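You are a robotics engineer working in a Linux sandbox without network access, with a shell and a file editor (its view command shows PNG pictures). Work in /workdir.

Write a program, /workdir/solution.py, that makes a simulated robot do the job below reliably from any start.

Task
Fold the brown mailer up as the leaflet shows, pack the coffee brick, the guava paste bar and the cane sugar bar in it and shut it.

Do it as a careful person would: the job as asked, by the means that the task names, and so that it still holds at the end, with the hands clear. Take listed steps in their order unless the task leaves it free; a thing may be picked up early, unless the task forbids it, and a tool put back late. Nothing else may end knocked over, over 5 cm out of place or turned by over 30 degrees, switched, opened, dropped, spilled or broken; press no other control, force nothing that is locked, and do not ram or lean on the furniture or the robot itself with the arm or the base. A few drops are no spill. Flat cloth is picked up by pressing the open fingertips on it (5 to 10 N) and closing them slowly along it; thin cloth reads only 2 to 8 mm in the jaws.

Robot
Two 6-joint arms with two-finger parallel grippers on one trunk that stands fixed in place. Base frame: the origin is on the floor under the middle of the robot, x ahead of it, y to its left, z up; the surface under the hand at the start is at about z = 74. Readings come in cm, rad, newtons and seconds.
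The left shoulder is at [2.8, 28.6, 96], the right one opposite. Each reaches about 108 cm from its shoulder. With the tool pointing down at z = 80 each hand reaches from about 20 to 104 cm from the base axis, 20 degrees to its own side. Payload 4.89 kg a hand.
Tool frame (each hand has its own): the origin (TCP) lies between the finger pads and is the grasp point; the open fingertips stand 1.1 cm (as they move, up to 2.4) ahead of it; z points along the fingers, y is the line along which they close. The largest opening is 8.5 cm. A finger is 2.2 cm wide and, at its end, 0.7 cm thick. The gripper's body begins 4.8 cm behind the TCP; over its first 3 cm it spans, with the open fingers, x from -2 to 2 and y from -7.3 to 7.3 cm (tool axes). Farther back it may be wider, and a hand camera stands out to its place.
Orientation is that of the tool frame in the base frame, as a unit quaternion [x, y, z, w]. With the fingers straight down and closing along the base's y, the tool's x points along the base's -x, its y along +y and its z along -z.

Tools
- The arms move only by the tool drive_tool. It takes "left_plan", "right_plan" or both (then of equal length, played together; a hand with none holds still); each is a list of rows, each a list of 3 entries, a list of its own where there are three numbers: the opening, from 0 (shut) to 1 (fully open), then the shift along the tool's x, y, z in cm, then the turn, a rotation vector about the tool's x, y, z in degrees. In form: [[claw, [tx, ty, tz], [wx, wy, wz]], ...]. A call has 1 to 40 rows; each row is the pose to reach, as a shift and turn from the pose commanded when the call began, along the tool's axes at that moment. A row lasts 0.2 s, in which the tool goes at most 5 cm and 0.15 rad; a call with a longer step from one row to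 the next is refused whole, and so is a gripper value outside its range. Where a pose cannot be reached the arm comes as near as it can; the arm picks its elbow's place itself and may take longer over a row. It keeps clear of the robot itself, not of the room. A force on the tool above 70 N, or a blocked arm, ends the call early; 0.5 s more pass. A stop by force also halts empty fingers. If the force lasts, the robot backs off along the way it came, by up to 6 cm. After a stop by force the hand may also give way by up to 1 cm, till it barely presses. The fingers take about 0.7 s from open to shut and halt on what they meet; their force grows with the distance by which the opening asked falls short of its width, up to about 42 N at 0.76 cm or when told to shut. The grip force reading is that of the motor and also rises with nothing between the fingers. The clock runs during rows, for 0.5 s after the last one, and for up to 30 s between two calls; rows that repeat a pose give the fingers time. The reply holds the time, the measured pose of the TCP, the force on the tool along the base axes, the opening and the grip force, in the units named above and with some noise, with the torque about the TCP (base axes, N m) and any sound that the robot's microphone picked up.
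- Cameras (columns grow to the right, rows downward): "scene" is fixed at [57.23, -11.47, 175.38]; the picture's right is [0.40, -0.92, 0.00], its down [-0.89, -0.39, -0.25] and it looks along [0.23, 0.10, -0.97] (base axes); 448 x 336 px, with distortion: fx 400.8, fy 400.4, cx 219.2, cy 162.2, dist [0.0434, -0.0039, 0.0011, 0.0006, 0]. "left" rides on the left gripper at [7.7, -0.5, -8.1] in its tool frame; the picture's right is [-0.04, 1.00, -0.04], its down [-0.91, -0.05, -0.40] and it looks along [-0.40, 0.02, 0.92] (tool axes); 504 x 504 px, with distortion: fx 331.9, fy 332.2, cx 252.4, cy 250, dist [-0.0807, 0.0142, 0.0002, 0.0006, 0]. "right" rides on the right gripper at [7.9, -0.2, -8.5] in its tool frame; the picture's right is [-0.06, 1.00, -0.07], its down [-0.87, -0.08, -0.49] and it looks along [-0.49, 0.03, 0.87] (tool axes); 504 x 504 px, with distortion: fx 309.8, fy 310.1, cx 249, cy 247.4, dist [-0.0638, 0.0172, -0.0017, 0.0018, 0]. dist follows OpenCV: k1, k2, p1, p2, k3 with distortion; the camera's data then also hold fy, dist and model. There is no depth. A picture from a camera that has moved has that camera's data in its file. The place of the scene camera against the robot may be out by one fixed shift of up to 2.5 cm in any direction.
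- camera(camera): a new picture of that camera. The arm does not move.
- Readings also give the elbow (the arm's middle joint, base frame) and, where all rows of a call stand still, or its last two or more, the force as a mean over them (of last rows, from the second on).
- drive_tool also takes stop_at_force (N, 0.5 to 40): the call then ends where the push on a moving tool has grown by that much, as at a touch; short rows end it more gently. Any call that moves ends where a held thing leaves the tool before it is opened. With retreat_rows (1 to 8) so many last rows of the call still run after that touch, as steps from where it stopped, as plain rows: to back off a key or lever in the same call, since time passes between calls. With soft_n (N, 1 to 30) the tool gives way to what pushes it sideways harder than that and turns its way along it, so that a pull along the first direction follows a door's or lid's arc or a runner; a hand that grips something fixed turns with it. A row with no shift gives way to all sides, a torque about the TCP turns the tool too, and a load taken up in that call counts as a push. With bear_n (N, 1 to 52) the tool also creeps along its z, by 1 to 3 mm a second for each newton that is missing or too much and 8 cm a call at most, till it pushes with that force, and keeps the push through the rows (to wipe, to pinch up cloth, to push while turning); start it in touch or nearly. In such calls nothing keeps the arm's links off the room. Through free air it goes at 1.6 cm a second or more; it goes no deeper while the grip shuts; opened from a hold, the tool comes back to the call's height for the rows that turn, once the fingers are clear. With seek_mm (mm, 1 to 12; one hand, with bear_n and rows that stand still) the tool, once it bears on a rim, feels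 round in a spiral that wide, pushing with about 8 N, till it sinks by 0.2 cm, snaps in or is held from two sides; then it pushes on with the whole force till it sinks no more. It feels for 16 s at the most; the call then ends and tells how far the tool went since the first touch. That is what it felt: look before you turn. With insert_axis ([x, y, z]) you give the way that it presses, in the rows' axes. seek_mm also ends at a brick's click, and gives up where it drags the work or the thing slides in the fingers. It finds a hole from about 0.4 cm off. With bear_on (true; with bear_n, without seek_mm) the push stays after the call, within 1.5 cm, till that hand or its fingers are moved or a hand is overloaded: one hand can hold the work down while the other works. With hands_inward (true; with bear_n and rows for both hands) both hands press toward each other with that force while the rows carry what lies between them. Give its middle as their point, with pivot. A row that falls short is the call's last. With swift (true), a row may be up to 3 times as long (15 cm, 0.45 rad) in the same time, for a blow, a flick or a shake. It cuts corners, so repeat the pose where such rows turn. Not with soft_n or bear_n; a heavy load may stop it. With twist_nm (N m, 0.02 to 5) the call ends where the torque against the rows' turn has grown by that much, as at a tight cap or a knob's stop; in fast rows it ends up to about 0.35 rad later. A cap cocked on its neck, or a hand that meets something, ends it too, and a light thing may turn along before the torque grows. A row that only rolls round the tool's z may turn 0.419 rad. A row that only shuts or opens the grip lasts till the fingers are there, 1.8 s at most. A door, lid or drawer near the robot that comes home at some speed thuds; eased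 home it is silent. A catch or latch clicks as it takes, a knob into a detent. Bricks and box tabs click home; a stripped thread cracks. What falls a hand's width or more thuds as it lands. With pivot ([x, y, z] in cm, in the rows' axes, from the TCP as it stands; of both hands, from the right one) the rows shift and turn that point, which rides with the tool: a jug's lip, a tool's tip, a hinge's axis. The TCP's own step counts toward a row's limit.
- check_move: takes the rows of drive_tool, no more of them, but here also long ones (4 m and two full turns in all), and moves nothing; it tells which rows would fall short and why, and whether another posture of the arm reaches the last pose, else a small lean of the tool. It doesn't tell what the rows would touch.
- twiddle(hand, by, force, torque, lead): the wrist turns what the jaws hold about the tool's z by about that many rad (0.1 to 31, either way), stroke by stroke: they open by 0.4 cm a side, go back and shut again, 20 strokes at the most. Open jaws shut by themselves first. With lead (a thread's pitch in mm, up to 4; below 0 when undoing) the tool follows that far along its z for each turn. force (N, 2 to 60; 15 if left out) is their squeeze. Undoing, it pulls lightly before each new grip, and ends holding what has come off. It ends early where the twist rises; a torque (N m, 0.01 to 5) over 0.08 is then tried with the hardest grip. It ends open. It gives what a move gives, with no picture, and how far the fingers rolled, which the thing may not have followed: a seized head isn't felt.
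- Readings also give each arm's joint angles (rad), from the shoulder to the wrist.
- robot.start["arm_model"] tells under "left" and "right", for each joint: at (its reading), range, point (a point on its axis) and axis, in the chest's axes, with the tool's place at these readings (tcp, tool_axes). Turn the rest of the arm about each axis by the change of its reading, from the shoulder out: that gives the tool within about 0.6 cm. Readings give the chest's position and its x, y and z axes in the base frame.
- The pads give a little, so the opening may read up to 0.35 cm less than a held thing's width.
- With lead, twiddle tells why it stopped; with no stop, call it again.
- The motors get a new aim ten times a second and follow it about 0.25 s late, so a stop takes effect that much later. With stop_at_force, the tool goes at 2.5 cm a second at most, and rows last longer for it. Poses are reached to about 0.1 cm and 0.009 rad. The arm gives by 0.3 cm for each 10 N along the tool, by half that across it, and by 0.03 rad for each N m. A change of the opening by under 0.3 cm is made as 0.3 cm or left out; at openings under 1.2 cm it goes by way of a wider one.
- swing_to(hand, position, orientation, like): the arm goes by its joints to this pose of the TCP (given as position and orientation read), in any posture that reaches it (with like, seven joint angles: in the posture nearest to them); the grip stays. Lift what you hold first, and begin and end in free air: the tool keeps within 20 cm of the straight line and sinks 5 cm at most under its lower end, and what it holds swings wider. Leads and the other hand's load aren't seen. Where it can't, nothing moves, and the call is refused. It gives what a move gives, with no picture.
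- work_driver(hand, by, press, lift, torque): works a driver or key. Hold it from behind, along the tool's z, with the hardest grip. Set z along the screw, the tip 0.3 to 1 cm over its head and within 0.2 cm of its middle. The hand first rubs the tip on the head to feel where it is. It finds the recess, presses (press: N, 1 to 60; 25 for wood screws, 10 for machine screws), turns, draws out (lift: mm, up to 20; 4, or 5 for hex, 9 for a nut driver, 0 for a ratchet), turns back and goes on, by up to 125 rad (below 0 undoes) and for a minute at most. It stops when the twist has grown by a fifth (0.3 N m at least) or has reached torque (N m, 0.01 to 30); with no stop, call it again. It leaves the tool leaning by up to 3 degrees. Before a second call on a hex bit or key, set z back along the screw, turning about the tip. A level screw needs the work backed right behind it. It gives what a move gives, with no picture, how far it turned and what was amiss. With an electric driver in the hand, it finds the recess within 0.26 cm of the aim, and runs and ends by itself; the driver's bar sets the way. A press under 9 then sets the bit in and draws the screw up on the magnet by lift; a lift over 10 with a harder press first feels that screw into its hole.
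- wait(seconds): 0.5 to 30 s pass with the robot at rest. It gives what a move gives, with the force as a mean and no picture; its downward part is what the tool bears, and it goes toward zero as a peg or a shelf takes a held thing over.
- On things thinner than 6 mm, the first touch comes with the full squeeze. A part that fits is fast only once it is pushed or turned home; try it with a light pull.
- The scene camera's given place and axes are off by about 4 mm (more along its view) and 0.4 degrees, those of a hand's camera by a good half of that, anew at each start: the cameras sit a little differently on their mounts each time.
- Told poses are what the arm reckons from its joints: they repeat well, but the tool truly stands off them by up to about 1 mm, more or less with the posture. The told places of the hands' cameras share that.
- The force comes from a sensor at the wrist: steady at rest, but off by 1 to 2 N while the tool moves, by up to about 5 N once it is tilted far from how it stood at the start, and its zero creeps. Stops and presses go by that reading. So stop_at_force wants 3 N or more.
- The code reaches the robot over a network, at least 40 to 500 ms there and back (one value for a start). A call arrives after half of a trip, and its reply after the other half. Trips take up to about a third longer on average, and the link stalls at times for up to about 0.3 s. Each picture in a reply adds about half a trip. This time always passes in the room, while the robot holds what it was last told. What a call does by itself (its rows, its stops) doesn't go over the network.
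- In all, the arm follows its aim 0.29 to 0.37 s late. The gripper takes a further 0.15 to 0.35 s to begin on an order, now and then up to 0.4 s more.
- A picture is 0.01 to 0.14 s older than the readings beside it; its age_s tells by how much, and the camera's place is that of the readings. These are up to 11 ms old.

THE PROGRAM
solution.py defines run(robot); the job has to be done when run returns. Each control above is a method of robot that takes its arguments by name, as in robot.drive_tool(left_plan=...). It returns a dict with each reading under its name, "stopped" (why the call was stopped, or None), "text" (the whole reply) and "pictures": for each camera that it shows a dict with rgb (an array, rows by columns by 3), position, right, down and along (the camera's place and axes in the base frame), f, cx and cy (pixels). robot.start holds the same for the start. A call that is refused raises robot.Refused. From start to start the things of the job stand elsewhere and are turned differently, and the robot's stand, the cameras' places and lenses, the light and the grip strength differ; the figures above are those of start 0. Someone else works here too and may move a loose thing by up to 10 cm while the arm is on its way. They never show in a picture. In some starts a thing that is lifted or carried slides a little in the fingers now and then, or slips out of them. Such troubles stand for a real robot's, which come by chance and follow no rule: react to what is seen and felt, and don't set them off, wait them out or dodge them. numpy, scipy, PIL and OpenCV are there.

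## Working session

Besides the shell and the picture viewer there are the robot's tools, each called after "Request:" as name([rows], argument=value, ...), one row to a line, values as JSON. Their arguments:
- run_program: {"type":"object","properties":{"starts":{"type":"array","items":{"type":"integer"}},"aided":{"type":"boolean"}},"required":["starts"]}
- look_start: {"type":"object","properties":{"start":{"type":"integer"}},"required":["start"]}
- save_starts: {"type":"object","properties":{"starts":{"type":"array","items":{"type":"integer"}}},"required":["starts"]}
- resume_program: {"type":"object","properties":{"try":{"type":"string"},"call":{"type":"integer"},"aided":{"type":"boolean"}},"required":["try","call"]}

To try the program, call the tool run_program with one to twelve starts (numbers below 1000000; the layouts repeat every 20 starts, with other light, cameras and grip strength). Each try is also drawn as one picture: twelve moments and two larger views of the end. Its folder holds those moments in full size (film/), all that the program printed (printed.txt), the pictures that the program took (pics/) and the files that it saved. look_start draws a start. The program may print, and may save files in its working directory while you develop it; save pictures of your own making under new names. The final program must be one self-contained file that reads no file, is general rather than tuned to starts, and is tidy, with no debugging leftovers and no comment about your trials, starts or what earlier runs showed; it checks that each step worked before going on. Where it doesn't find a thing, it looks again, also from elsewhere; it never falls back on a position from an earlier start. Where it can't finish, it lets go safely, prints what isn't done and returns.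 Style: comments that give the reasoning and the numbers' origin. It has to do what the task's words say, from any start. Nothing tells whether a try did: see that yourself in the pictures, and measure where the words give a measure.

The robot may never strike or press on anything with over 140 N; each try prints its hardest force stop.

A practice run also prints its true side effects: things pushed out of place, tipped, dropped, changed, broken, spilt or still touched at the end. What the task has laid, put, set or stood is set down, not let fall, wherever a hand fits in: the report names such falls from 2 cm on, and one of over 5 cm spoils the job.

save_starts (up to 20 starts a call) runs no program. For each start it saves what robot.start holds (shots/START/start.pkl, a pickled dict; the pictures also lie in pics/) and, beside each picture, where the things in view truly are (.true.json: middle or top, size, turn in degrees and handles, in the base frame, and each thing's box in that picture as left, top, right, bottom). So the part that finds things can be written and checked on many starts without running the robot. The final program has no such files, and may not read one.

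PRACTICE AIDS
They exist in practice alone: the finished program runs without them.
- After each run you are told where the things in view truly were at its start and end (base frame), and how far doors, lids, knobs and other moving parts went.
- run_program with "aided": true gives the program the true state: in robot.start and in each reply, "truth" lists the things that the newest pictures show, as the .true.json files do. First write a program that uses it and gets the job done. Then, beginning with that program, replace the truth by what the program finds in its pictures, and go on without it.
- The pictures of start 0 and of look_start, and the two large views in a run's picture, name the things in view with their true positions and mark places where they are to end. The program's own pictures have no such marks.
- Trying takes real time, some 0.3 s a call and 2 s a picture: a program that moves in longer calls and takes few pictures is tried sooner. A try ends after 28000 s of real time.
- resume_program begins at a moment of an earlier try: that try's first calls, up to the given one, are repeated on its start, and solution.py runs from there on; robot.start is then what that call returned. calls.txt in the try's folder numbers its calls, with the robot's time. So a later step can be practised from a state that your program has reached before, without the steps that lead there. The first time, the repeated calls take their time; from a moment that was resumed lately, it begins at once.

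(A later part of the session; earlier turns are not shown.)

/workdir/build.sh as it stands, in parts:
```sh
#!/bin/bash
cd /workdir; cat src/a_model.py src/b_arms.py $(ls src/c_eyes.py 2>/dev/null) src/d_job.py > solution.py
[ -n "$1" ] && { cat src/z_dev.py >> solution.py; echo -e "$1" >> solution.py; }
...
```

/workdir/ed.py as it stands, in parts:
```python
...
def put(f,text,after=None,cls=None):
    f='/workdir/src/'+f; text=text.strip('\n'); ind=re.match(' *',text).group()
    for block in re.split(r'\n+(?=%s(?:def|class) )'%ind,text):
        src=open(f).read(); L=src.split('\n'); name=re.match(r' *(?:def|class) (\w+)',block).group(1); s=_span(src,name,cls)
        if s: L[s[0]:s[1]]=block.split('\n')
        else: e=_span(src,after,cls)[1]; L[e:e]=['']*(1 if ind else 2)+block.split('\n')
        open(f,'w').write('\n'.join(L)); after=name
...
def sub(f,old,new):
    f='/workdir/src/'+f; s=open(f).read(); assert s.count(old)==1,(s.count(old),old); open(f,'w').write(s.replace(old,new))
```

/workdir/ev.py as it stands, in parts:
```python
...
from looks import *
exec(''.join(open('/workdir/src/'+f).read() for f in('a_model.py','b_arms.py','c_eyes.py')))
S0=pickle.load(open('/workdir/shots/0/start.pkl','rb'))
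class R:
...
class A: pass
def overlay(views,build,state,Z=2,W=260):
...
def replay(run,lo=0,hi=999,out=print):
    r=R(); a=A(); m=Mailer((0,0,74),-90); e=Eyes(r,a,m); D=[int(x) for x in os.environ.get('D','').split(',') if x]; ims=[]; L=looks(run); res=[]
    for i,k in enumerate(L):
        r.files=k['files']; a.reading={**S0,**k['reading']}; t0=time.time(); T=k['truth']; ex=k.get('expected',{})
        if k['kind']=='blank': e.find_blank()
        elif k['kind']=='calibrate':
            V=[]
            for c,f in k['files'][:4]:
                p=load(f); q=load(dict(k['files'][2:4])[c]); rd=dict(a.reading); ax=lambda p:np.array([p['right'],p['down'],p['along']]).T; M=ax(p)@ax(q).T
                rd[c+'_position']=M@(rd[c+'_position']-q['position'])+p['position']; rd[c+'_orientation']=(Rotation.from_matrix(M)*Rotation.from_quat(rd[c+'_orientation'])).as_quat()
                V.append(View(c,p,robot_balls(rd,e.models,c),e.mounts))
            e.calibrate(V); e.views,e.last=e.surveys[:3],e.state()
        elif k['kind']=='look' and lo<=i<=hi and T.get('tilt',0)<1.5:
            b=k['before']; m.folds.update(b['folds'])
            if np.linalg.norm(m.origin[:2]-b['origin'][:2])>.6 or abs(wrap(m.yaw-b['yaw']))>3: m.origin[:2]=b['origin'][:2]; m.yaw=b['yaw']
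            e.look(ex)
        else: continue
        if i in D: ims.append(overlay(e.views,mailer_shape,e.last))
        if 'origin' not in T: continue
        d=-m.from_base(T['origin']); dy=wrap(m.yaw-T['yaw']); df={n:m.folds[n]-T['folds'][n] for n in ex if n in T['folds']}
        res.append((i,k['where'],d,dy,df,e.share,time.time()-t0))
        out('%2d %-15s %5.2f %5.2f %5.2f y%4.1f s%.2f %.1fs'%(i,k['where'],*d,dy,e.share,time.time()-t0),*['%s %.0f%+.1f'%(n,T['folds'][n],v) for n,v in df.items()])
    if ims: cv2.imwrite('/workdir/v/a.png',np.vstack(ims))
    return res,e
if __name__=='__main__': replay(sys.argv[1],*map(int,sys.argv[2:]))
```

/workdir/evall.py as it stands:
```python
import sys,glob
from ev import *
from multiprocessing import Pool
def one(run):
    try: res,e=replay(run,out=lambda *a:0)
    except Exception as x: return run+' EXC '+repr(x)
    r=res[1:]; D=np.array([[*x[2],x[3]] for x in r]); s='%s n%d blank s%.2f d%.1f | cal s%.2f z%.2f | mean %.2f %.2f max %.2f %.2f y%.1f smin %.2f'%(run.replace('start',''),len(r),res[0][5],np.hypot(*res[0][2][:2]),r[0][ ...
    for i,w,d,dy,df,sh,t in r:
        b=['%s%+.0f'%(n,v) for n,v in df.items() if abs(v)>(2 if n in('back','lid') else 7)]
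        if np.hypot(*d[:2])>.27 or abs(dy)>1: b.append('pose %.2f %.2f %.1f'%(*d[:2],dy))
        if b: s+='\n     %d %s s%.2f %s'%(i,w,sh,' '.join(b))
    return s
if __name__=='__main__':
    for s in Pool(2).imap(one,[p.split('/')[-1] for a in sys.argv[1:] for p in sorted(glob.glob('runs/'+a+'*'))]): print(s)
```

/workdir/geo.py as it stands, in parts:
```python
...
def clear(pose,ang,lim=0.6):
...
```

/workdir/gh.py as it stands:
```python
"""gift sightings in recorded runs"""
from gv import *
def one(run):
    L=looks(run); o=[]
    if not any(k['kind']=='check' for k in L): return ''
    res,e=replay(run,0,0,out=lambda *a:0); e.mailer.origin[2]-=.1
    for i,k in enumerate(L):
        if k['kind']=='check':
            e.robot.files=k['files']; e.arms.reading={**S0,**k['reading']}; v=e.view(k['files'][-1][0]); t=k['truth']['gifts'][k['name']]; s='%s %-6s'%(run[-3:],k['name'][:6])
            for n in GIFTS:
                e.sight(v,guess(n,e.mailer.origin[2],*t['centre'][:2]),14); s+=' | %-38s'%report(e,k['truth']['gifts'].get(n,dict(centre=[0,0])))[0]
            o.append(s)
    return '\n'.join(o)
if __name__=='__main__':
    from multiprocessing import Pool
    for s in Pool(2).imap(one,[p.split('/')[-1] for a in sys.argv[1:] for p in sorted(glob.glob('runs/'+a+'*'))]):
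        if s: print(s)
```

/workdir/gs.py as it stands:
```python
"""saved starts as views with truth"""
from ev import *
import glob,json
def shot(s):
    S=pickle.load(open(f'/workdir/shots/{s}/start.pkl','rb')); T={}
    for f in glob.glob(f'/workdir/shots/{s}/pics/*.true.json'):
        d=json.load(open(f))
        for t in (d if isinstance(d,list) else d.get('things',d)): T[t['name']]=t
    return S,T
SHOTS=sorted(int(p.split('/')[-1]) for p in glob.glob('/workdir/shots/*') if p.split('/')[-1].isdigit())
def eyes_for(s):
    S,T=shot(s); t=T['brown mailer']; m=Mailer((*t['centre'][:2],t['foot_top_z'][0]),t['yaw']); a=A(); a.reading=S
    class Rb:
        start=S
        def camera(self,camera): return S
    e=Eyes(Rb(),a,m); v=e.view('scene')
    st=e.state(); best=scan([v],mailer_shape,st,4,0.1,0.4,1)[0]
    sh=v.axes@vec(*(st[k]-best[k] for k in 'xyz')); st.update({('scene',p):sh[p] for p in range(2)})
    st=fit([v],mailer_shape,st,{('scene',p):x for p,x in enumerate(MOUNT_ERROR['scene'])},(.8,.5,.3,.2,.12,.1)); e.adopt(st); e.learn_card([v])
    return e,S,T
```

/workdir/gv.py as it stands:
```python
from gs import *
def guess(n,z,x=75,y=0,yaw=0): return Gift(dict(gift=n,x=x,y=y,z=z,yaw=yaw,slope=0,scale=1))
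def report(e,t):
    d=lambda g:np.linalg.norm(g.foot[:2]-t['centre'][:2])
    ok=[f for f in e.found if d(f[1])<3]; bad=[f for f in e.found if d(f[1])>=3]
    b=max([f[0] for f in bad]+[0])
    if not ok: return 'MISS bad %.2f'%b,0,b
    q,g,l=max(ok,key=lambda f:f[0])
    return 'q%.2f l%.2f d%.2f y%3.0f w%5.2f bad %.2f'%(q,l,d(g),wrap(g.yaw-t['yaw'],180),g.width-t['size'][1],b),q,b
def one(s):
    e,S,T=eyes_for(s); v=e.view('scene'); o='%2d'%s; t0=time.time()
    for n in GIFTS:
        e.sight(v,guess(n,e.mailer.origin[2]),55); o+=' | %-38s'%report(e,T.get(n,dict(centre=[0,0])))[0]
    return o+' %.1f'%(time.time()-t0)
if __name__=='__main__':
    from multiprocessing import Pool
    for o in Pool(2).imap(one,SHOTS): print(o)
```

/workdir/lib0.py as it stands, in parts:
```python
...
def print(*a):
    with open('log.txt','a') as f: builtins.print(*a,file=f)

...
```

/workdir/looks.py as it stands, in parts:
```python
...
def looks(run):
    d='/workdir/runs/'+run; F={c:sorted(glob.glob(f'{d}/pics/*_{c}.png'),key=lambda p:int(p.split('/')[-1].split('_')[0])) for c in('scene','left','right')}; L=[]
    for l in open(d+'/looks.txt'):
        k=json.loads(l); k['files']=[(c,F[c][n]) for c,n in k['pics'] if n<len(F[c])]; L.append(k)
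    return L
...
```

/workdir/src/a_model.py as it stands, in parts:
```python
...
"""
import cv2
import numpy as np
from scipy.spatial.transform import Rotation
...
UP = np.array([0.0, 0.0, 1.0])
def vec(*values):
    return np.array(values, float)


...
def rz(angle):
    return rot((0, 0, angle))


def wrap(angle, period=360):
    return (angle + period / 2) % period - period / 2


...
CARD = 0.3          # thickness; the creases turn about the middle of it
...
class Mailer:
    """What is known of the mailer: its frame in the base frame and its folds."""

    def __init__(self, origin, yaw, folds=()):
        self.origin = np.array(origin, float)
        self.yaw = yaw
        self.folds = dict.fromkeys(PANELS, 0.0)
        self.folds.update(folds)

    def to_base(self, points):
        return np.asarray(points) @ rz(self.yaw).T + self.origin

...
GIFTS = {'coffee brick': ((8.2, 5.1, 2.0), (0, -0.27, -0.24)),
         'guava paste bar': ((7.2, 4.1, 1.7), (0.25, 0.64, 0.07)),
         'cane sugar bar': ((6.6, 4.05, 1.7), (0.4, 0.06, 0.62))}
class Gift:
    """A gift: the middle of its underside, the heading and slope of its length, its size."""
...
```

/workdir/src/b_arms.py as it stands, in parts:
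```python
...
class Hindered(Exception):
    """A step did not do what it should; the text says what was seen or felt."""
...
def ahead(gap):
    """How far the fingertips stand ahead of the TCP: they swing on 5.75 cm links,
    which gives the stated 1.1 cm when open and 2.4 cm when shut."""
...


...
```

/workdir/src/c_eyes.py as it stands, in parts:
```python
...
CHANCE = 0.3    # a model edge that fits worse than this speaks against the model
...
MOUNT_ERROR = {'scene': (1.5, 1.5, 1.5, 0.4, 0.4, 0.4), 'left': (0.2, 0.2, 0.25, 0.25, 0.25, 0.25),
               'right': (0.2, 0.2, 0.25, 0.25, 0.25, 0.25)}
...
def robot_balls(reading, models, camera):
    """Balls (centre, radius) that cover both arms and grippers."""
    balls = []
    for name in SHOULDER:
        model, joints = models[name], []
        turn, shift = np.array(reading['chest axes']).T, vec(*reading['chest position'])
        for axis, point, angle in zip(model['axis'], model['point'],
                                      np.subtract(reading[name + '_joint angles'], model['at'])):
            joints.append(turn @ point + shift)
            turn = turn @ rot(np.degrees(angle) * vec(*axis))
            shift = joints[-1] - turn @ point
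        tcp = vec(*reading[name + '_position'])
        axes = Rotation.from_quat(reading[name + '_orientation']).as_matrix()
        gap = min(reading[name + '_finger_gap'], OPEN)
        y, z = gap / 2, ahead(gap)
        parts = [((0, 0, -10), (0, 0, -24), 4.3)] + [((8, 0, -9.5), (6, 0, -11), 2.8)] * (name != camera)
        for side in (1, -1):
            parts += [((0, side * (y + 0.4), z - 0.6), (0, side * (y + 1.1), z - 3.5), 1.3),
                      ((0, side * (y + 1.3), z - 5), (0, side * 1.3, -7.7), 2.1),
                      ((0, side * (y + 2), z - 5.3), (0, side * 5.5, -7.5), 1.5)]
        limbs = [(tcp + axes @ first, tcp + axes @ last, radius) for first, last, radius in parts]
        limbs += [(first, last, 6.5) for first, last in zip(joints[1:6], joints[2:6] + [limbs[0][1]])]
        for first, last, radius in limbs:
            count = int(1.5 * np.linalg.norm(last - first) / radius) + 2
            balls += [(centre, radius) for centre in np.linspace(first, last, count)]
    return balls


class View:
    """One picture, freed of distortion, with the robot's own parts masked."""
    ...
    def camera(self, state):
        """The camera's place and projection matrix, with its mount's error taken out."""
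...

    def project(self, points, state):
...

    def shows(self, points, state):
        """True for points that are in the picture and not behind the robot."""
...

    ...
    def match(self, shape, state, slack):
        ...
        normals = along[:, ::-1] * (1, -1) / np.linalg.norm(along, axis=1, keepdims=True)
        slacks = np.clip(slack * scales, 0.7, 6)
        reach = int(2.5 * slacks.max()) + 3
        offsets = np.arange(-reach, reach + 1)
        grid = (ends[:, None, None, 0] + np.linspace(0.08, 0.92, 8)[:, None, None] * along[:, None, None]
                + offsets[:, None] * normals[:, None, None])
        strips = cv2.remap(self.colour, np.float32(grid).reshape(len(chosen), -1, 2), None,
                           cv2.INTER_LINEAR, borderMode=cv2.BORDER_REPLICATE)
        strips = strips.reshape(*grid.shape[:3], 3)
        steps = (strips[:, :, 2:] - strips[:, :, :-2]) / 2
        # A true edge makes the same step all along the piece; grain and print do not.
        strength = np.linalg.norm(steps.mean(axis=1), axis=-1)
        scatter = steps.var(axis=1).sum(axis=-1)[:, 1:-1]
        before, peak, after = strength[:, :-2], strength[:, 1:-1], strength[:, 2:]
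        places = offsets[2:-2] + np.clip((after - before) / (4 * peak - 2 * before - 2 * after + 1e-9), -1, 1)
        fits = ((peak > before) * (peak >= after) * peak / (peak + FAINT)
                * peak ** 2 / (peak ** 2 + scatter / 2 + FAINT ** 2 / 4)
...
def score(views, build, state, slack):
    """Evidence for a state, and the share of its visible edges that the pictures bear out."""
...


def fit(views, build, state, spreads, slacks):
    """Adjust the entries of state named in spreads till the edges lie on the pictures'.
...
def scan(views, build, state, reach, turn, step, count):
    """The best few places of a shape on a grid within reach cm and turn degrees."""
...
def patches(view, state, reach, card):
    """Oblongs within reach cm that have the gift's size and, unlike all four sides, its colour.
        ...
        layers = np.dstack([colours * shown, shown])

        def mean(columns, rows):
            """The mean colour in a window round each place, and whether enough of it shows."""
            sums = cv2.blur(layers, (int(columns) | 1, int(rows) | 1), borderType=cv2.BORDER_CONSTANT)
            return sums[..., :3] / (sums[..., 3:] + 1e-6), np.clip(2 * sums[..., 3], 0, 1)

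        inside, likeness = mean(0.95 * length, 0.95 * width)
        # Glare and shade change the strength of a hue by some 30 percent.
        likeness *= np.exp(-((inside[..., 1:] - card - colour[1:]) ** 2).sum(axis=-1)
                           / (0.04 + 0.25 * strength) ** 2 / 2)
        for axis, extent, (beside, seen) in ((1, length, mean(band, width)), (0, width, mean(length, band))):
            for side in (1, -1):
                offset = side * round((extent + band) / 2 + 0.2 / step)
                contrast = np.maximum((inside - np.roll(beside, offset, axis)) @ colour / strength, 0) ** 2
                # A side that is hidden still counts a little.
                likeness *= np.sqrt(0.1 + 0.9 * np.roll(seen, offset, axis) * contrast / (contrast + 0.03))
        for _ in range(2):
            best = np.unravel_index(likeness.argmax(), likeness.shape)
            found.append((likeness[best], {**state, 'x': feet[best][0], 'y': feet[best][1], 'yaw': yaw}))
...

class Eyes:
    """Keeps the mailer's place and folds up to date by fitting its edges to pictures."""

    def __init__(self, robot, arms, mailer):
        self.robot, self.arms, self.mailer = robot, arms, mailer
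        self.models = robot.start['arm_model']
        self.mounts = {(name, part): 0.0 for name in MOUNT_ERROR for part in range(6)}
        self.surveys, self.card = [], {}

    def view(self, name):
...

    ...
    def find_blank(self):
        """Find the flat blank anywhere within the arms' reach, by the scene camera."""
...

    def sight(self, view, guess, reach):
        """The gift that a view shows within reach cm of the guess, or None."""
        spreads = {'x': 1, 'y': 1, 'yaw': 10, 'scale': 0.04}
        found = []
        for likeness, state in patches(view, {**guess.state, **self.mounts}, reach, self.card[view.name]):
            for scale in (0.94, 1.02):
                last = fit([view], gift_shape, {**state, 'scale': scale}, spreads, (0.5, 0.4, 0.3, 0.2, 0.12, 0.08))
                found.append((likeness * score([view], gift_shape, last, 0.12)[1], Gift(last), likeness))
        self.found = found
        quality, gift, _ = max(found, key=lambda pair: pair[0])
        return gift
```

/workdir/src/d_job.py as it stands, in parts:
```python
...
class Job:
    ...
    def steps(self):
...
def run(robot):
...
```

```bash
cd /workdir && python - <<'E'
from ed import *
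sub('c_eyes.py',"strips.reshape(*grid.shape[:3], 3)","strips.reshape(*grid.shape[:3], -1)")
sub('a_model.py',"import cv2\n","import copy\n\nimport cv2\n")
put('c_eyes.py','''
    def toned(self, gift):
        """This view in the gift's colour alone, with the lettering (0.8 cm high) closed over."""
        colour, toned = np.float32(GIFTS[gift.name][1]), copy.copy(self)
        size = int(0.8 * self.lens[0, 0] / np.linalg.norm(gift.foot - self.place)) | 1
        toned.colour = cv2.morphologyEx(self.colour @ colour / np.linalg.norm(colour), cv2.MORPH_CLOSE,
                                        cv2.getStructuringElement(cv2.MORPH_ELLIPSE, (size, size)))
        return toned
''',after='__init__',cls='View')
put('c_eyes.py','''
    def sight(self, view, guess, reach):
        """The gift that a view shows within reach cm of the guess, or None."""
        spreads = {'x': 1, 'y': 1, 'yaw': 10, 'scale': 0.04}
        found, views = [], [view.toned(guess)]
        for likeness, state in patches(view, {**guess.state, **self.mounts}, reach, self.card[view.name]):
            last = fit(views, gift_shape, state, spreads, (0.5, 0.5, 0.4, 0.3, 0.2, 0.12, 0.08))
            found.append((likeness * score(views, gift_shape, last, 0.12)[1], Gift(last), likeness))
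        self.found = found
        quality, gift, _ = max(found, key=lambda pair: pair[0])
        return gift
''')
E
python gv.py | awk -F'|' '{print substr($1,1,3) substr($2,1,40) substr($3,1,24) substr($4,1,24)}'; python gh.py 039 04 | awk -F'|' '{i=(NR-1)%3+2; print $1 $i}'
```

```text
 0  q0.40 l0.70 d0.27 y  0 w 0.04 bad 0.00  q0.29 l0.57 d0.13 y -0  q0.39 l0.64 d0.18 y -1 
 1  q0.37 l0.64 d0.17 y -1 w 0.09 bad 0.00  q0.37 l0.70 d0.11 y  1  q0.29 l0.60 d0.20 y  2 
 2  q0.11 l0.24 d0.27 y  0 w 0.11 bad 0.03  q0.35 l0.72 d0.31 y  1  q0.28 l0.48 d0.19 y  2 
 3  q0.43 l0.69 d0.26 y  0 w 0.05 bad 0.00  q0.32 l0.60 d0.71 y  0  q0.34 l0.75 d0.20 y -1 
 4  q0.28 l0.56 d0.34 y -0 w-0.05 bad 0.07  q0.37 l0.71 d0.10 y  0  q0.37 l0.73 d0.24 y  1 
 5  q0.20 l0.37 d0.20 y  0 w-0.08 bad 0.00  q0.42 l0.81 d0.30 y  2  q0.33 l0.72 d0.29 y  2 
 6  q0.19 l0.40 d0.48 y -1 w 0.03 bad 0.00  MISS bad 0.00           q0.02 l0.09 d1.58 y 72 
 7  q0.25 l0.51 d0.36 y -1 w 0.17 bad 0.09  MISS bad 0.02           q0.37 l0.75 d0.06 y -1 
 8  q0.32 l0.61 d0.57 y  0 w-0.16 bad 0.00  q0.33 l0.62 d0.13 y  0  MISS bad 0.00          
 9  q0.18 l0.47 d0.05 y  0 w-0.19 bad 0.00  q0.51 l0.76 d0.09 y  0  q0.58 l0.89 d0.14 y  0 
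10  q0.23 l0.62 d0.34 y  3 w 0.02 bad 0.00  q0.02 l0.05 d0.15 y  2  q0.39 l0.82 d0.14 y -1 
11  q0.12 l0.21 d0.15 y  0 w-0.10 bad 0.05  q0.38 l0.73 d0.18 y  1  q0.15 l0.36 d0.30 y -3 
12  q0.26 l0.62 d0.52 y -0 w 0.02 bad 0.00  q0.33 l0.73 d0.12 y -1  q0.01 l0.03 d0.58 y  5 
13  MISS bad 0.08                           q0.26 l0.51 d0.18 y -0  q0.18 l0.77 d0.81 y 22 
14  q0.48 l0.78 d0.34 y  2 w 0.08 bad 0.00  q0.35 l0.74 d0.13 y  4  q0.42 l0.81 d0.14 y  0 
15  q0.36 l0.65 d0.41 y -0 w 0.02 bad 0.00  q0.52 l0.86 d0.21 y -0  q0.12 l0.67 d0.60 y 38 
16  q0.27 l0.68 d0.43 y  0 w 0.06 bad 0.00  q0.57 l0.83 d0.22 y  0  q0.44 l0.85 d0.19 y  1 
17  q0.42 l0.75 d0.14 y  1 w-0.09 bad 0.00  q0.44 l0.85 d0.24 y -0  q0.24 l0.66 d0.60 y  1 
18  q0.29 l0.65 d0.33 y -1 w-0.01 bad 0.00  q0.48 l0.83 d0.31 y -1  q0.42 l0.86 d0.17 y -0 
19  q0.48 l0.73 d0.10 y -0 w-0.23 bad 0.00  q0.31 l0.69 d0.16 y  1  q0.52 l0.81 d0.26 y  0 
20  q0.32 l0.58 d0.34 y  1 w 0.07 bad 0.00  q0.44 l0.82 d0.13 y -0  q0.51 l0.92 d0.16 y  0 
21  q0.24 l0.47 d0.20 y -0 w 0.12 bad 0.00  q0.43 l0.84 d0.12 y  1  q0.35 l0.82 d0.17 y  1 
22  q0.12 l0.29 d0.42 y  1 w 0.06 bad 0.04  q0.37 l0.79 d0.34 y  2  q0.49 l0.92 d0.33 y  1 
23  q0.04 l0.17 d2.79 y 78 w 0.40 bad 0.02  q0.49 l0.83 d0.32 y -0  q0.40 l0.66 d0.27 y -0 
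27  q0.26 l0.72 d0.06 y  1 w 0.10 bad 0.00  MISS bad 0.00           q0.15 l0.35 d0.15 y -1 
29  q0.39 l0.69 d0.08 y  1 w-0.20 bad 0.00  q0.40 l0.78 d0.11 y -0  q0.36 l0.76 d0.05 y -0 
33  MISS bad 0.03                           q0.32 l0.71 d0.28 y  0  q0.43 l0.88 d0.23 y -1 
38  MISS bad 0.05                           q0.44 l0.84 d0.35 y -2  q0.38 l0.78 d0.14 y  0 
39  q0.25 l0.47 d0.35 y -1 w-0.15 bad 0.00  q0.41 l0.60 d0.11 y -0  q0.37 l0.81 d0.12 y  1 
40  q0.27 l0.55 d0.44 y  1 w-0.00 bad 0.00  q0.07 l0.16 d0.46 y  0  q0.11 l0.63 d0.44 y 60 
49  q0.10 l0.35 d1.19 y  2 w-0.28 bad 0.00  q0.48 l0.85 d0.13 y  0  q0.27 l0.53 d0.21 y -1 
53  MISS bad 0.05                           q0.23 l0.76 d1.22 y 21  q0.26 l0.80 d0.60 y -1 
58  q0.42 l0.70 d0.24 y  0 w-0.06 bad 0.00  q0.44 l0.84 d0.23 y  0  q0.35 l0.76 d0.31 y -0 
59  q0.21 l0.46 d0.07 y -0 w-0.29 bad 0.00  q0.37 l0.83 d0.10 y  2  q0.47 l0.91 d0.11 y  2 
100 coffee  q0.52 l0.78 d0.05 y  0 w-0.10 bad 0.00 
100 guava   q0.55 l0.78 d0.04 y  0 w-0.10 bad 0.00 
100 cane s  q0.54 l0.78 d0.08 y -1 w-0.01 bad 0.00
104 coffee  q0.49 l0.77 d0.05 y -0 w-0.15 bad 0.00 
104 guava   q0.58 l0.78 d0.08 y -0 w-0.03 bad 0.00 
104 cane s  q0.57 l0.82 d0.10 y  0 w-0.05 bad 0.00
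106 coffee  q0.56 l0.81 d0.06 y -0 w-0.20 bad 0.00 
106 guava   q0.58 l0.86 d0.06 y -0 w-0.00 bad 0.00 
106 cane s  q0.32 l0.49 d0.08 y -0 w-0.06 bad 0.00
107 coffee  q0.53 l0.81 d0.11 y  0 w-0.06 bad 0.00 
107 guava   q0.42 l0.58 d0.02 y  0 w-0.18 bad 0.00 
107 cane s  q0.58 l0.86 d0.03 y -0 w-0.03 bad 0.00
111 coffee  q0.29 l0.46 d0.03 y  0 w-0.18 bad 0.00 
111 guava   q0.60 l0.83 d0.12 y  0 w-0.07 bad 0.00 
111 cane s  q0.49 l0.77 d0.05 y -1 w-0.02 bad 0.00
119 coffee  q0.41 l0.63 d0.14 y  0 w-0.19 bad 0.00 
119 guava   q0.60 l0.84 d0.05 y  1 w-0.05 bad 0.00 
119 cane s  q0.53 l0.72 d0.32 y  1 w 0.04 bad 0.00
```

```bash
cd /workdir && python - <<'E'
from ed import *
sub('c_eyes.py','''        # Glare and shade change the strength of a hue by some 30 percent.
        likeness *= np.exp(-((inside[..., 1:] - card - colour[1:]) ** 2).sum(axis=-1)
                           / (0.04 + 0.25 * strength) ** 2 / 2)
''','''        # Glare pales a hue by some 30 percent; a deeper one is just as good.
        hues = inside[..., 1:] - card
        hues /= np.clip(hues @ colour[1:] / (colour[1:] @ colour[1:]), 1, 1.5)[..., None]
        likeness *= np.exp(-((hues - colour[1:]) ** 2).sum(axis=-1) / (0.06 + 0.22 * strength) ** 2 / 2)
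''')
from gs import *
print({tuple(shot(s)[1]['brown mailer']['size']) for s in SHOTS})
E
python gv.py | awk -F'|' '{print substr($1,1,3) substr($2,1,40) substr($3,1,24) substr($4,1,24)}' | grep -E "^(13|15|40|53|23|49| 2|11|22) "; python gh.py 039 04 | awk -F'|' '{i=(NR-1)%3+2; printf "%s", substr($i,1,32); if(i==4) print ""}'; python evall.py 040 041 | cut -c1-150
```

```text
{(18.6, 10.3, 0.3)}
 2  MISS bad 0.07                           q0.35 l0.72 d0.31 y  1  q0.28 l0.47 d0.19 y  2 
11  q0.13 l0.21 d0.15 y  0 w-0.10 bad 0.05  q0.42 l0.80 d0.19 y  1  q0.15 l0.36 d0.30 y -3 
13  MISS bad 0.12                           q0.37 l0.72 d0.18 y -0  q0.43 l0.91 d0.14 y -1 
15  q0.36 l0.66 d0.41 y -0 w 0.02 bad 0.05  q0.53 l0.87 d0.21 y -0  q0.45 l0.91 d0.05 y  1 
22  MISS bad 0.06                           q0.37 l0.81 d0.30 y  2  q0.49 l0.92 d0.33 y  1 
23  MISS bad 0.08                           q0.49 l0.83 d0.32 y -0  q0.40 l0.65 d0.27 y -0 
40  q0.28 l0.55 d0.44 y  1 w-0.00 bad 0.00  q0.07 l0.16 d0.46 y  0  q0.41 l0.90 d0.14 y  1 
49  q0.10 l0.35 d1.19 y  2 w-0.28 bad 0.00  q0.48 l0.85 d0.13 y  0  q0.26 l0.53 d0.21 y -1 
53  MISS bad 0.08                           q0.23 l0.76 d1.22 y 21  q0.26 l0.80 d0.60 y -1 
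 q0.55 l0.82 d0.05 y  0 w-0.10 b q0.61 l0.87 d0.04 y  0 w-0.10 b q0.54 l0.78 d0.08 y -1 w-0.01 b
 q0.50 l0.79 d0.06 y -0 w-0.16 b q0.58 l0.78 d0.08 y -0 w-0.03 b q0.57 l0.82 d0.10 y  0 w-0.05 b
 q0.56 l0.81 d0.06 y -0 w-0.20 b q0.60 l0.89 d0.06 y -0 w 0.00 b q0.31 l0.49 d0.08 y -0 w-0.06 b
 q0.53 l0.81 d0.11 y  0 w-0.06 b q0.46 l0.63 d0.02 y  0 w-0.18 b q0.60 l0.90 d0.03 y -0 w-0.03 b
 q0.29 l0.47 d0.03 y  0 w-0.18 b q0.66 l0.93 d0.12 y  0 w-0.07 b q0.53 l0.81 d0.05 y -1 w-0.02 b
 q0.44 l0.67 d0.14 y  0 w-0.19 b q0.59 l0.83 d0.04 y  1 w-0.05 b q0.67 l0.91 d0.32 y  1 w 0.04 b
040_100 n8 blank s0.74 d1.0 | cal s0.83 z0.04 | mean 0.07 -0.56 max 0.64 4.70 y21.7 smin 0.14
     10 raise_front:30 s0.14 pose 0.64 -4.70 -21.7
040_104 n6 blank s0.72 d0.8 | cal s0.82 z0.04 | mean 0.00 0.02 max 0.04 0.04 y0.3 smin 0.65
040_106 n6 blank s0.76 d0.8 | cal s0.81 z0.09 | mean 0.01 0.01 max 0.02 0.05 y0.3 smin 0.64
040_107 n8 blank s0.75 d0.9 | cal s0.81 z0.10 | mean 0.09 -0.78 max 0.83 6.29 y26.6 smin 0.11
     10 raise_front:30 s0.11 pose 0.83 -6.29 26.6
040_109 n10 blank s0.77 d0.9 | cal s0.81 z0.04 | mean 0.02 -0.01 max 0.18 0.07 y0.4 smin 0.51
040_111 n4 blank s0.75 d2.6 | cal s0.81 z0.07 | mean 0.07 0.01 max 0.09 0.04 y0.3 smin 0.74
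040_113 n12 blank s0.72 d1.3 | cal s0.82 z0.04 | mean 0.02 0.02 max 0.08 0.09 y0.4 smin 0.51
040_119 n10 blank s0.78 d1.5 | cal s0.81 z0.11 | mean -0.06 -0.03 max 0.11 0.12 y0.6 smin 0.37
     9 fold_ear:16 s0.45 back+77
     10 fold_ear:16 s0.43 back-12
041_100 n34 blank s0.74 d1.0 | cal s0.83 z0.04 | mean 0.04 -0.02 max 0.17 0.09 y0.7 smin 0.58
     46 shut_lid:41 s0.63 lid-3
041_104 n32 blank s0.72 d0.8 | cal s0.82 z0.03 | mean 0.01 -0.01 max 0.14 0.10 y0.4 smin 0.59
     9 raise_back:33 s0.65 back ear-+9
041_106 n32 blank s0.76 d0.8 | cal s0.81 z0.08 | mean 0.02 -0.04 max 0.13 0.11 y0.5 smin 0.54
     9 raise_back:33 s0.64 back ear++28
041_107 n34 blank s0.75 d0.9 | cal s0.81 z0.10 | mean 0.03 -0.03 max 0.12 0.19 y0.4 smin 0.54
041_111 n32 blank s0.75 d2.6 | cal s0.81 z0.08 | mean 0.04 -0.02 max 0.15 0.21 y0.3 smin 0.56
041_119 n24 blank s0.78 d1.5 | cal s0.81 z0.11 | mean -0.04 -0.03 max 0.11 0.07 y0.5 smin 0.50
```

```bash
cd /workdir && for r in runs/039* runs/04*; do echo $r $(grep -h "^height" $r/log.txt) $(grep -h "hold_flap" $r/log.txt | awk '{print $6}' | awk 'NR%3==0' | head -2); done; grep -A32 "STEP.*fold_side left" runs/041_start104/log.txt | cut -c1-190; grep -h "seat_tab" runs/041*/log.txt | awk 'NR%5==3' | cut -c1-150
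```

```text
runs/039_start100 height 0.13 0.55 0.45
runs/039_start103 height 0.02 0.52 0.44
runs/039_start104 height 0.03 0.58 0.57
runs/039_start106 height 0.03
runs/039_start109 height 0.12 0.59 0.48
runs/039_start111 height 0.06 0.60 0.58
runs/039_start113 height 0.01
runs/039_start119 height 0.14
runs/040_start100 height 0.05 0.59 0.33
runs/040_start104 height 0.04 0.44
runs/040_start106 height 0.03 0.54
runs/040_start107 height 0.05 0.63 0.46
runs/040_start109 height -0.01 0.59 0.61
runs/040_start111 height 0.06
runs/040_start113 height 0.01 0.58 0.57
runs/040_start119 height 0.16 0.36 0.50
runs/041_start100 height 0.0 0.59 0.57
runs/041_start104 height -0.18 0.81 0.78
runs/041_start106 height -0.15 0.74 0.75
runs/041_start107 height 0.03 0.56 0.59
runs/041_start111 height -0.15 0.79 0.77
runs/041_start119 height -0.06 0.69 0.73
STEP 166 fold_side left t=302
 L 169 fold_side:2 d 0.0 0.0 0.2 yaw 0.0 tilt 0 back=83
  170 set_back:8 l 8.59 7.52 24.34 F0 -1 0 g8.51 (r 3.52 -5.12 2.97 F3 -1 10 g0.27
  171 set_back:9 l 5.07 6.11 19.47 F0 0 -1 g8.51
  172 set_back:10 l 5.00 6.13 19.43 F0 0 -1 g0.49 back=87
  173 set_back:11 l 5.04 6.10 19.45 F0 0 0 g6.04
  174 set_back:12 l 22.05 1.84 14.93 F0 -1 -1 g0.00
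 L 177 set_back:13 d 0.0 0.0 0.2 yaw 0.0 tilt 0 back=87
  178 lift_flap:19 l 26.08 -0.04 10.24 F0 -1 -1 g0.00 r 3.87 -5.20 4.83 F1 -1 -1 g0.27 front=84 outer+=3 M 0.0 -0.1 y0 t8
  179 lift_flap:19 l 25.51 -1.00 3.56 F0 -1 -1 g0.00 r 3.98 -5.22 5.16 F0 -1 -1 g0.27
  180 lift_flap:21 l 20.50 -1.05 1.94 F1 -1 -2 g0.00
  181 lift_flap:22 r 3.47 -5.21 2.99 F1 0 -1 g0.27 front=90 outer+=1 outer-=12 top-=7 inner-=6
  182 lift_flap:22 r 3.48 -5.21 2.96 F0 -2 10 g0.30
  183 lift_flap:23 l 16.42 -0.99 9.14 F1 0 -1 g0.00 outer-=52
  184 lift_flap:23 l 9.89 -0.98 9.07 F2 0 0 g0.00 outer-=90 bear-=90
  185 lift_flap:23 l 7.77 -1.04 8.71 F3 0 1 g0.00 top-=42 inner-=11
  186 lift_flap:23 l 7.28 -1.02 8.27 F2 0 1 g0.00 top-=53
  187 lift_flap:25 l 6.07 -0.99 8.87 F2 0 0 g0.00
  188 lift_flap:25 l 5.02 -1.00 9.38 F0 -1 0 g0.00 inner-=9
  189 roll_flap:10 l 7.76 -1.07 8.33 F-1 0 1 g6.04
  190 roll_flap:11 l 6.90 -1.06 5.79 F-1 -1 1 g5.74 top-=84
  191 roll_flap:11 l 7.29 -1.08 3.42 F-1 0 1 g4.48 (r 3.51 -5.18 2.94 F0 0 0 g0.27 top-=98 inner-=33 !! LEFT
  192 roll_flap:11 l 8.06 -0.93 2.29 F0 0 2 g2.93 inner-=58
  193 roll_flap:11 l 8.45 -1.00 2.36 F-4 1 0 g2.43 (r 3.42 -5.20 2.96 F-3 -1 0 g0.27 inner-=65
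  194 roll_flap:11 l 9.01 -0.96 2.49 F0 0 -1 g1.03 (r 3.52 -5.18 2.96 F0 -1 0 g0.27 top-=69 inner-=110
  195 roll_flap:12 l 9.07 -0.95 2.44 F0 0 0 g0.91
  196 roll_flap:14 l 9.07 -0.96 2.56 F0 0 0 g3.46 top-=78 inner-=102
  197 roll_flap:15 l 9.04 -1.27 8.51 F0 0 0 g3.46
  198 seat_tab:2 l 9.04 -1.25 8.51 F0 0 -1 g0.00
  199 seat_tab:3 l 8.31 -1.00 7.30 F0 0 0 g0.00
  200 seat_tab:5 l 8.07 -0.92 6.43 F-4 -1 15 g0.00 top-=94 inner-=85 !! heard: click
  201 seat_tab:7 l 9.01 -0.98 9.53 F0 0 0 g0.00
  202 seat_tab:8 l 22.02 1.95 14.99 F-1 -1 -1 g0.00
  214 seat_tab:5 l 7.98 -0.87 6.28 F-7 -1 11 g0.00 (r 3.44 -5.06 3.05 F-2 0 9 g0.29 top-=83 inner-=96
  254 seat_tab:5 r 8.08 -1.10 6.24 F-7 0 8 g0.00 top+=90 inner+=90 !! heard: click
  200 seat_tab:5 l 8.07 -0.92 6.43 F-4 -1 15 g0.00 top-=94 inner-=85 !! heard: click
  240 seat_tab:5 (l 3.39 -5.08 2.95 F-2 1 5 g0.27 r 8.05 -0.98 6.39 F-8 -3 16 g0.00 top+=95 inner+=85
  198 seat_tab:5 l 8.04 -0.95 6.37 F-5 -1 12 g0.00 top-=94 inner-=86
  238 seat_tab:5 r 8.04 -0.90 6.35 F-7 -3 14 g0.00 top+=94 inner+=85 !! heard: click
  214 seat_tab:5 l 7.99 -1.15 6.28 F-5 -2 10 g0.00 top-=84 inner-=95
  254 seat_tab:5 r 8.34 -1.07 6.50 F1 -3 18 g0.00 top+=95 inner+=85
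  196 seat_tab:5 l 8.02 -1.01 6.42 F-5 1 13 g0.00 top-=93 inner-=86 !! heard: click
  236 seat_tab:5 r 7.99 -0.99 6.38 F-7 -2 13 g0.00 top+=94 inner+=85 !! heard: click
  200 seat_tab:5 l 8.04 -0.98 6.33 F-6 -4 15 g0.00 top-=94 inner-=85
  240 seat_tab:5 r 8.23 -1.02 6.65 F-1 -5 19 g0.00 top+=94 inner+=85 !! heard: click
```

```bash
cd /workdir && python - <<'E'
s=open('src/c_eyes.py').read()
i=s.index('class Eyes:')
s=s[:i]+'''def best_fit(views, starts, spreads, slacks):
    """The state of the mailer that fits best, of those reached from several starts."""
    return max((fit(views, mailer_shape, start, spreads, slacks) for start in starts),
               key=lambda state: score(views, mailer_shape, state, slacks[-1])[0])


class Eyes:
    """Finds the gifts, and keeps the mailer's place and folds up to date."""

    def __init__(self, robot, arms, mailer):
        self.robot, self.arms, self.mailer = robot, arms, mailer
        self.models = robot.start['arm_model']
        self.mounts = {(name, part): 0.0 for name in MOUNT_ERROR for part in range(6)}
        self.card = {}

    def view(self, name):
        picture = self.robot.camera(camera=name)['pictures'][name]
        return View(name, picture, robot_balls(self.arms.reading, self.models, name), self.mounts)

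    def state(self):
        x, y, z = self.mailer.origin
        return {'x': x, 'y': y, 'z': z, 'yaw': self.mailer.yaw, **self.mailer.folds, **self.mounts}

    def adopt(self, views, state, slack, least, folds=()):
        """Take over a state if the views bear out at least that share of its edges."""
        if score(views, mailer_shape, state, slack)[1] < least:
            return False
        self.mailer.origin = vec(state['x'], state['y'], state['z'])
        self.mailer.yaw = wrap(state['yaw'])
        self.mailer.folds.update({name: state[name] for name in folds})
        return True

    def find_mailer(self, views):
        """Search the table for the mailer, turned any way. True if it was found."""
        starts = scan(views, mailer_shape, self.state(), 36, 180, 1.0, 5)
        # Before the calibration the distance to the table, and so the scale, is unsure.
        spreads = {'x': 2, 'y': 2, 'yaw': 4, **{(view.name, 2): 2 for view in views if not self.card}}
        return self.adopt(views, best_fit(views, starts, spreads, (1, 0.7, 0.5, 0.3, 0.25)), 0.25, 0.42)

    def calibrate(self, scene, views):
        """Fit the flat blank's place and the errors of all camera mounts to several views."""
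        state = self.state()
        place = {'x': 2, 'y': 2, 'z': 1, 'yaw': 2}
        mounts = {(name, part): MOUNT_ERROR[name][part] for name, part in self.mounts}
        starts = [start for rise in (-1, 0, 1)
                  for start in scan(views, mailer_shape, {**state, 'z': state['z'] + rise}, 4, 2, 0.4, 1)]
        best = best_fit(views, starts, place, (0.6, 0.5, 0.4, 0.3))
        # What the hands and the scene camera disagree by is that camera's fixed shift.
        shift = scene.axes @ vec(*(best[key] - state[key] for key in 'xyz'))
        best.update({('scene', part): shift[part] for part in range(2)})
        best = fit([scene] + views, mailer_shape, best, {**place, **mounts},
                   (0.8, 0.5, 0.3, 0.3, 0.2, 0.2, 0.12, 0.12, 0.07, 0.07, 0.05, 0.05))
        if not self.adopt([scene] + views, best, 0.1, 0.55):
            raise Hindered('the cameras disagree about where the blank lies')
        self.mounts = {key: best[key] for key in self.mounts}
        points = self.mailer.to_base([(x, y, CARD) for x in range(-7, 8) for y in range(-9, 21)])
        for view in [scene] + views:
            columns, rows = view.project(points[view.shows(points, best)], best)[0].astype(int).T
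            self.card[view.name] = np.median(view.colour[rows, columns, 1:], axis=0)

    def look(self, expected=()):
        """Update the mailer's place, and measure the folds that have an expected angle."""
        views, expected = [self.view(name) for name in MOUNT_ERROR], dict(expected)
        state = {**self.state(), **expected}
        place = {'x': 0.5, 'y': 0.5, 'yaw': 2, 'back': 3, 'front': 3}
        state = best_fit(views, [state] + scan(views, mailer_shape, state, 2.1, 6, 0.3, 2),
                         place, (0.25, 0.18, 0.11))
        for name in (name for name in PANELS if name in expected):
            # Long panels want fine steps. An angle far from the expected one must be clear.
            angles = expected[name] + np.arange(-120, 120, 1.5 if name in ('back', 'lid') else 4)
            angles = angles[(angles > (-60 if 'ear' in name else -3)) & (angles < 125)]
            state = max(({**state, name: angle} for angle in angles), key=lambda state: (
                score(views, mailer_shape, state, 0.15)[0]
                - min(abs(state[name] - expected[name]) / 15, 1.5)))
        spreads = {**place, 'lid': 1, 'tuck': 1, **dict.fromkeys(expected, 4)}
        state = fit(views, mailer_shape, state, spreads, (0.2, 0.14, 0.1, 0.07, 0.07))
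        if not self.adopt(views, state, 0.1, CHANCE, expected):
            raise Hindered('the mailer is no longer where it was')

    def find_gift(self, views, name, centre, reach):
        """The gift as it lies on the table within reach cm of the centre, or None."""
        guess = {'gift': name, 'x': centre[0], 'y': centre[1], 'z': self.mailer.origin[2],
                 'yaw': 0, 'slope': 0, 'scale': 1, **self.mounts}
        spreads = {'x': 1, 'y': 1, 'yaw': 10, 'scale': 0.04}
        best, found = 0.16, None    # knots, shadows and the leaflet's pictures stay below this
        for view in views:
            toned = [view.toned(Gift(guess))]
            for likeness, start in patches(view, guess, reach, self.card[view.name]):
                state = fit(toned, gift_shape, start, spreads, (0.5, 0.5, 0.4, 0.3, 0.2, 0.12, 0.08))
                quality = likeness * score(toned, gift_shape, state, 0.12)[1]
                if quality > best:
                    best, found = quality, Gift(state)
        return found

    def held_gift(self, hand, guess):
        """How a gift sits in the fingers, where it may have slid along or down, or tipped."""
        views = [self.view(hand.name).toned(guess)]
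        spreads = {'x': 0.5, 'y': 0.5, 'z': 0.3, 'yaw': 1, 'slope': 8}
        ends = []
        for slide in (0, -0.7, 0.7, -1.5, 1.5):
            x, y, _ = guess.foot + slide * guess.axes[:, 0]
            state = fit(views, gift_shape, {**guess.state, 'x': x, 'y': y}, spreads,
                        (0.3, 0.3, 0.3, 0.2, 0.2, 0.12, 0.08, 0.05))
            ends.append((score(views, gift_shape, state, 0.08)[1], Gift(state)))
        share, gift = max(ends, key=lambda end: end[0])
        return gift if share > CHANCE else guess

'''
open('src/c_eyes.py','w').write(s)
s=open('ev.py').read()
s=s.replace("e.find_blank()","sv=e.view('scene'); e.find_mailer([sv])").replace("e.calibrate(V); e.views,e.last=e.surveys[:3],e.state()","e.calibrate(sv,V)").replace("Mailer((0,0,74),-90)","Mailer((68,0,74),-90)")
s=s.replace("            e.look(ex)\n","            try: e.look(ex)\n            except Hindered: pass\n")
s=s.replace("S0=pickle","""_adopt=Eyes.adopt
def _ad(s,views,state,slack,*a): s.views,s.last,s.share=views[:3],state,score(views,mailer_shape,state,slack)[1]; return _adopt(s,views,state,slack,*a)
Eyes.adopt=_ad
S0=pickle""")
open('ev.py','w').write(s)
E
cat > gh.py <<'E'
"""gift sightings and in-hand fits in recorded runs"""
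from gs import *
def one(run):
    L=looks(run); o=[]; ims=[]
    if not any(k['kind']=='check' for k in L): return '',[]
    res,e=replay(run,0,0,out=lambda *a:0)
    for i,k in enumerate(L):
        e.robot.files=k['files']; e.arms.reading={**S0,**k['reading']}
        if k['kind']=='check':
            h=A(); h.name=k['files'][-1][0]; t=k['truth']['gifts'][k['name']]; g=e.find_gift([e.view(h.name)],k['name'],t['centre'],14)
            s='%s %-6s d%.2f y%.0f w%.2f'%(run[-3:],k['name'][:6],np.linalg.norm(g.foot[:2]-t['centre'][:2]),wrap(g.yaw-t['yaw'],180),g.width-t['size'][1])
        if k['where']=='pack:14':
            t=k['truth']['gifts'][g.name]; r=e.arms.reading; ax=Rotation.from_quat(r[h.name+'_orientation']).as_matrix(); w=r[h.name+'_finger_gap']
            foot=r[h.name+'_position']+ax[:,2]*ahead(w)-.55*UP; yaw=k['before']['yaw']+90; s+=' gap%.2f'%(w-t['size'][1])
            for dx,dz,sl in((0,0,0),(.9,.3,0),(-.5,0,10)):
                f=foot+rz(yaw)@vec(dx,0,dz)
                q=e.held_gift(h,Gift({**g.state,'x':f[0],'y':f[1],'z':f[2],'yaw':yaw,'slope':sl,'scale':w/GIFTS[g.name][0][1]})); v=e.view(h.name)
                s+=' | %5.2f %5.2f %5.2f sl%3.0f s%.2f'%(*(q.foot-foot)@rz(yaw),q.state['slope'],score([v.toned(q)],gift_shape,q.state,.08)[1])
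                if not dx: ims.append(overlay([v],gift_shape,q.state,1,250))
            o.append(s)
    return '\n'.join(o),ims
if __name__=='__main__':
    from multiprocessing import Pool
    I=[]
    for s,ims in Pool(2).imap(one,[p.split('/')[-1] for a in sys.argv[1:] for p in sorted(glob.glob('runs/'+a+'*'))]):
        if s: print(s); I+=ims
    while len(I)%6: I.append(I[0]*0)
    cv2.imwrite('v/a.png',np.vstack([np.hstack(I[i:i+6]) for i in range(0,len(I),6)]))
E
python gh.py 041
```

```text
100 coffee d0.02 y0 w-0.13 gap0.03 |  0.29  0.05 -0.24 sl  1 s0.53 |  0.28  0.04 -0.22 sl  1 s0.53 |  0.26  0.05 -0.20 sl  1 s0.52
100 guava  d0.06 y0 w-0.12 gap-0.14 |  0.11  0.00 -0.10 sl -1 s0.69 |  0.07  0.00 -0.04 sl -0 s0.67 | -0.06 -0.02 -0.40 sl  8 s0.59
100 cane s d0.10 y-1 w-0.03 gap0.05 |  0.23  0.02 -0.26 sl  2 s0.66 |  0.20  0.02 -0.23 sl  2 s0.66 |  0.21  0.02 -0.25 sl  2 s0.66
104 coffee d0.02 y-0 w-0.18 gap0.03 |  0.31  0.02 -0.03 sl  1 s0.59 |  0.29  0.02  0.00 sl  2 s0.59 |  0.30  0.02 -0.01 sl  2 s0.59
104 guava  d0.03 y-0 w-0.04 gap-0.12 | -0.06  0.03  0.20 sl -0 s0.62 | -0.02  0.03  0.12 sl -2 s0.68 | -0.20  0.03 -0.31 sl  9 s0.60
104 cane s d0.05 y0 w-0.07 gap-0.01 |  0.10  0.00 -0.04 sl  1 s0.59 |  0.08  0.00 -0.02 sl  2 s0.59 |  0.10  0.00 -0.04 sl  2 s0.59
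106 coffee d0.07 y-0 w-0.23 gap-0.01 |  0.32 -0.05 -0.09 sl  1 s0.56 |  0.29 -0.05 -0.05 sl  2 s0.55 |  0.30 -0.05 -0.07 sl  2 s0.56
106 guava  d0.10 y-0 w-0.02 gap-0.14 |  0.03  0.04  0.25 sl -2 s0.68 | -0.04  0.06  0.40 sl  1 s0.64 | -0.14 -0.00  0.03 sl  7 s0.64
106 cane s d0.07 y-0 w-0.08 gap-0.02 |  0.20  0.03 -0.11 sl  1 s0.62 |  0.17  0.03 -0.07 sl  2 s0.62 |  0.18  0.03 -0.09 sl  2 s0.62
107 coffee d0.05 y0 w-0.08 gap0.00 |  0.24  0.08  0.17 sl  0 s0.51 |  0.24  0.08  0.18 sl  0 s0.50 |  0.23  0.08  0.18 sl  1 s0.50
107 guava  d0.06 y0 w-0.21 gap-0.14 |  0.27  0.01 -0.24 sl  1 s0.70 |  0.26  0.01 -0.23 sl  1 s0.70 |  0.96  0.07 -0.18 sl 11 s0.49
107 cane s d0.08 y-0 w-0.05 gap-0.06 |  0.05  0.05 -0.18 sl  2 s0.71 |  0.04  0.05 -0.17 sl  2 s0.71 |  0.01  0.05 -0.39 sl  5 s0.58
111 coffee d0.08 y0 w-0.21 gap-0.01 |  0.26  0.01 -0.03 sl  1 s0.53 |  0.18 -0.01  0.09 sl  2 s0.55 |  0.17 -0.01  0.09 sl  2 s0.55
111 guava  d0.08 y0 w-0.09 gap-0.10 |  0.34  0.09 -0.02 sl -3 s0.67 |  0.14  0.05  0.25 sl  0 s0.68 |  0.02  0.03 -0.30 sl  9 s0.57
111 cane s d0.01 y-1 w-0.04 gap0.01 |  0.14  0.08 -0.11 sl  0 s0.59 |  0.09  0.07 -0.01 sl  2 s0.62 |  0.10  0.07 -0.02 sl  2 s0.62
119 coffee d0.12 y0 w-0.22 gap-0.05 |  0.27  0.07  0.03 sl  1 s0.54 |  0.26  0.07  0.05 sl  1 s0.54 |  0.25  0.07  0.05 sl  1 s0.54
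119 guava  d0.12 y1 w-0.02 gap-0.06 |  0.09  0.02  0.07 sl -1 s0.66 |  0.01  0.03  0.20 sl  1 s0.72 | -0.07 -0.02 -0.19 sl  7 s0.60
```

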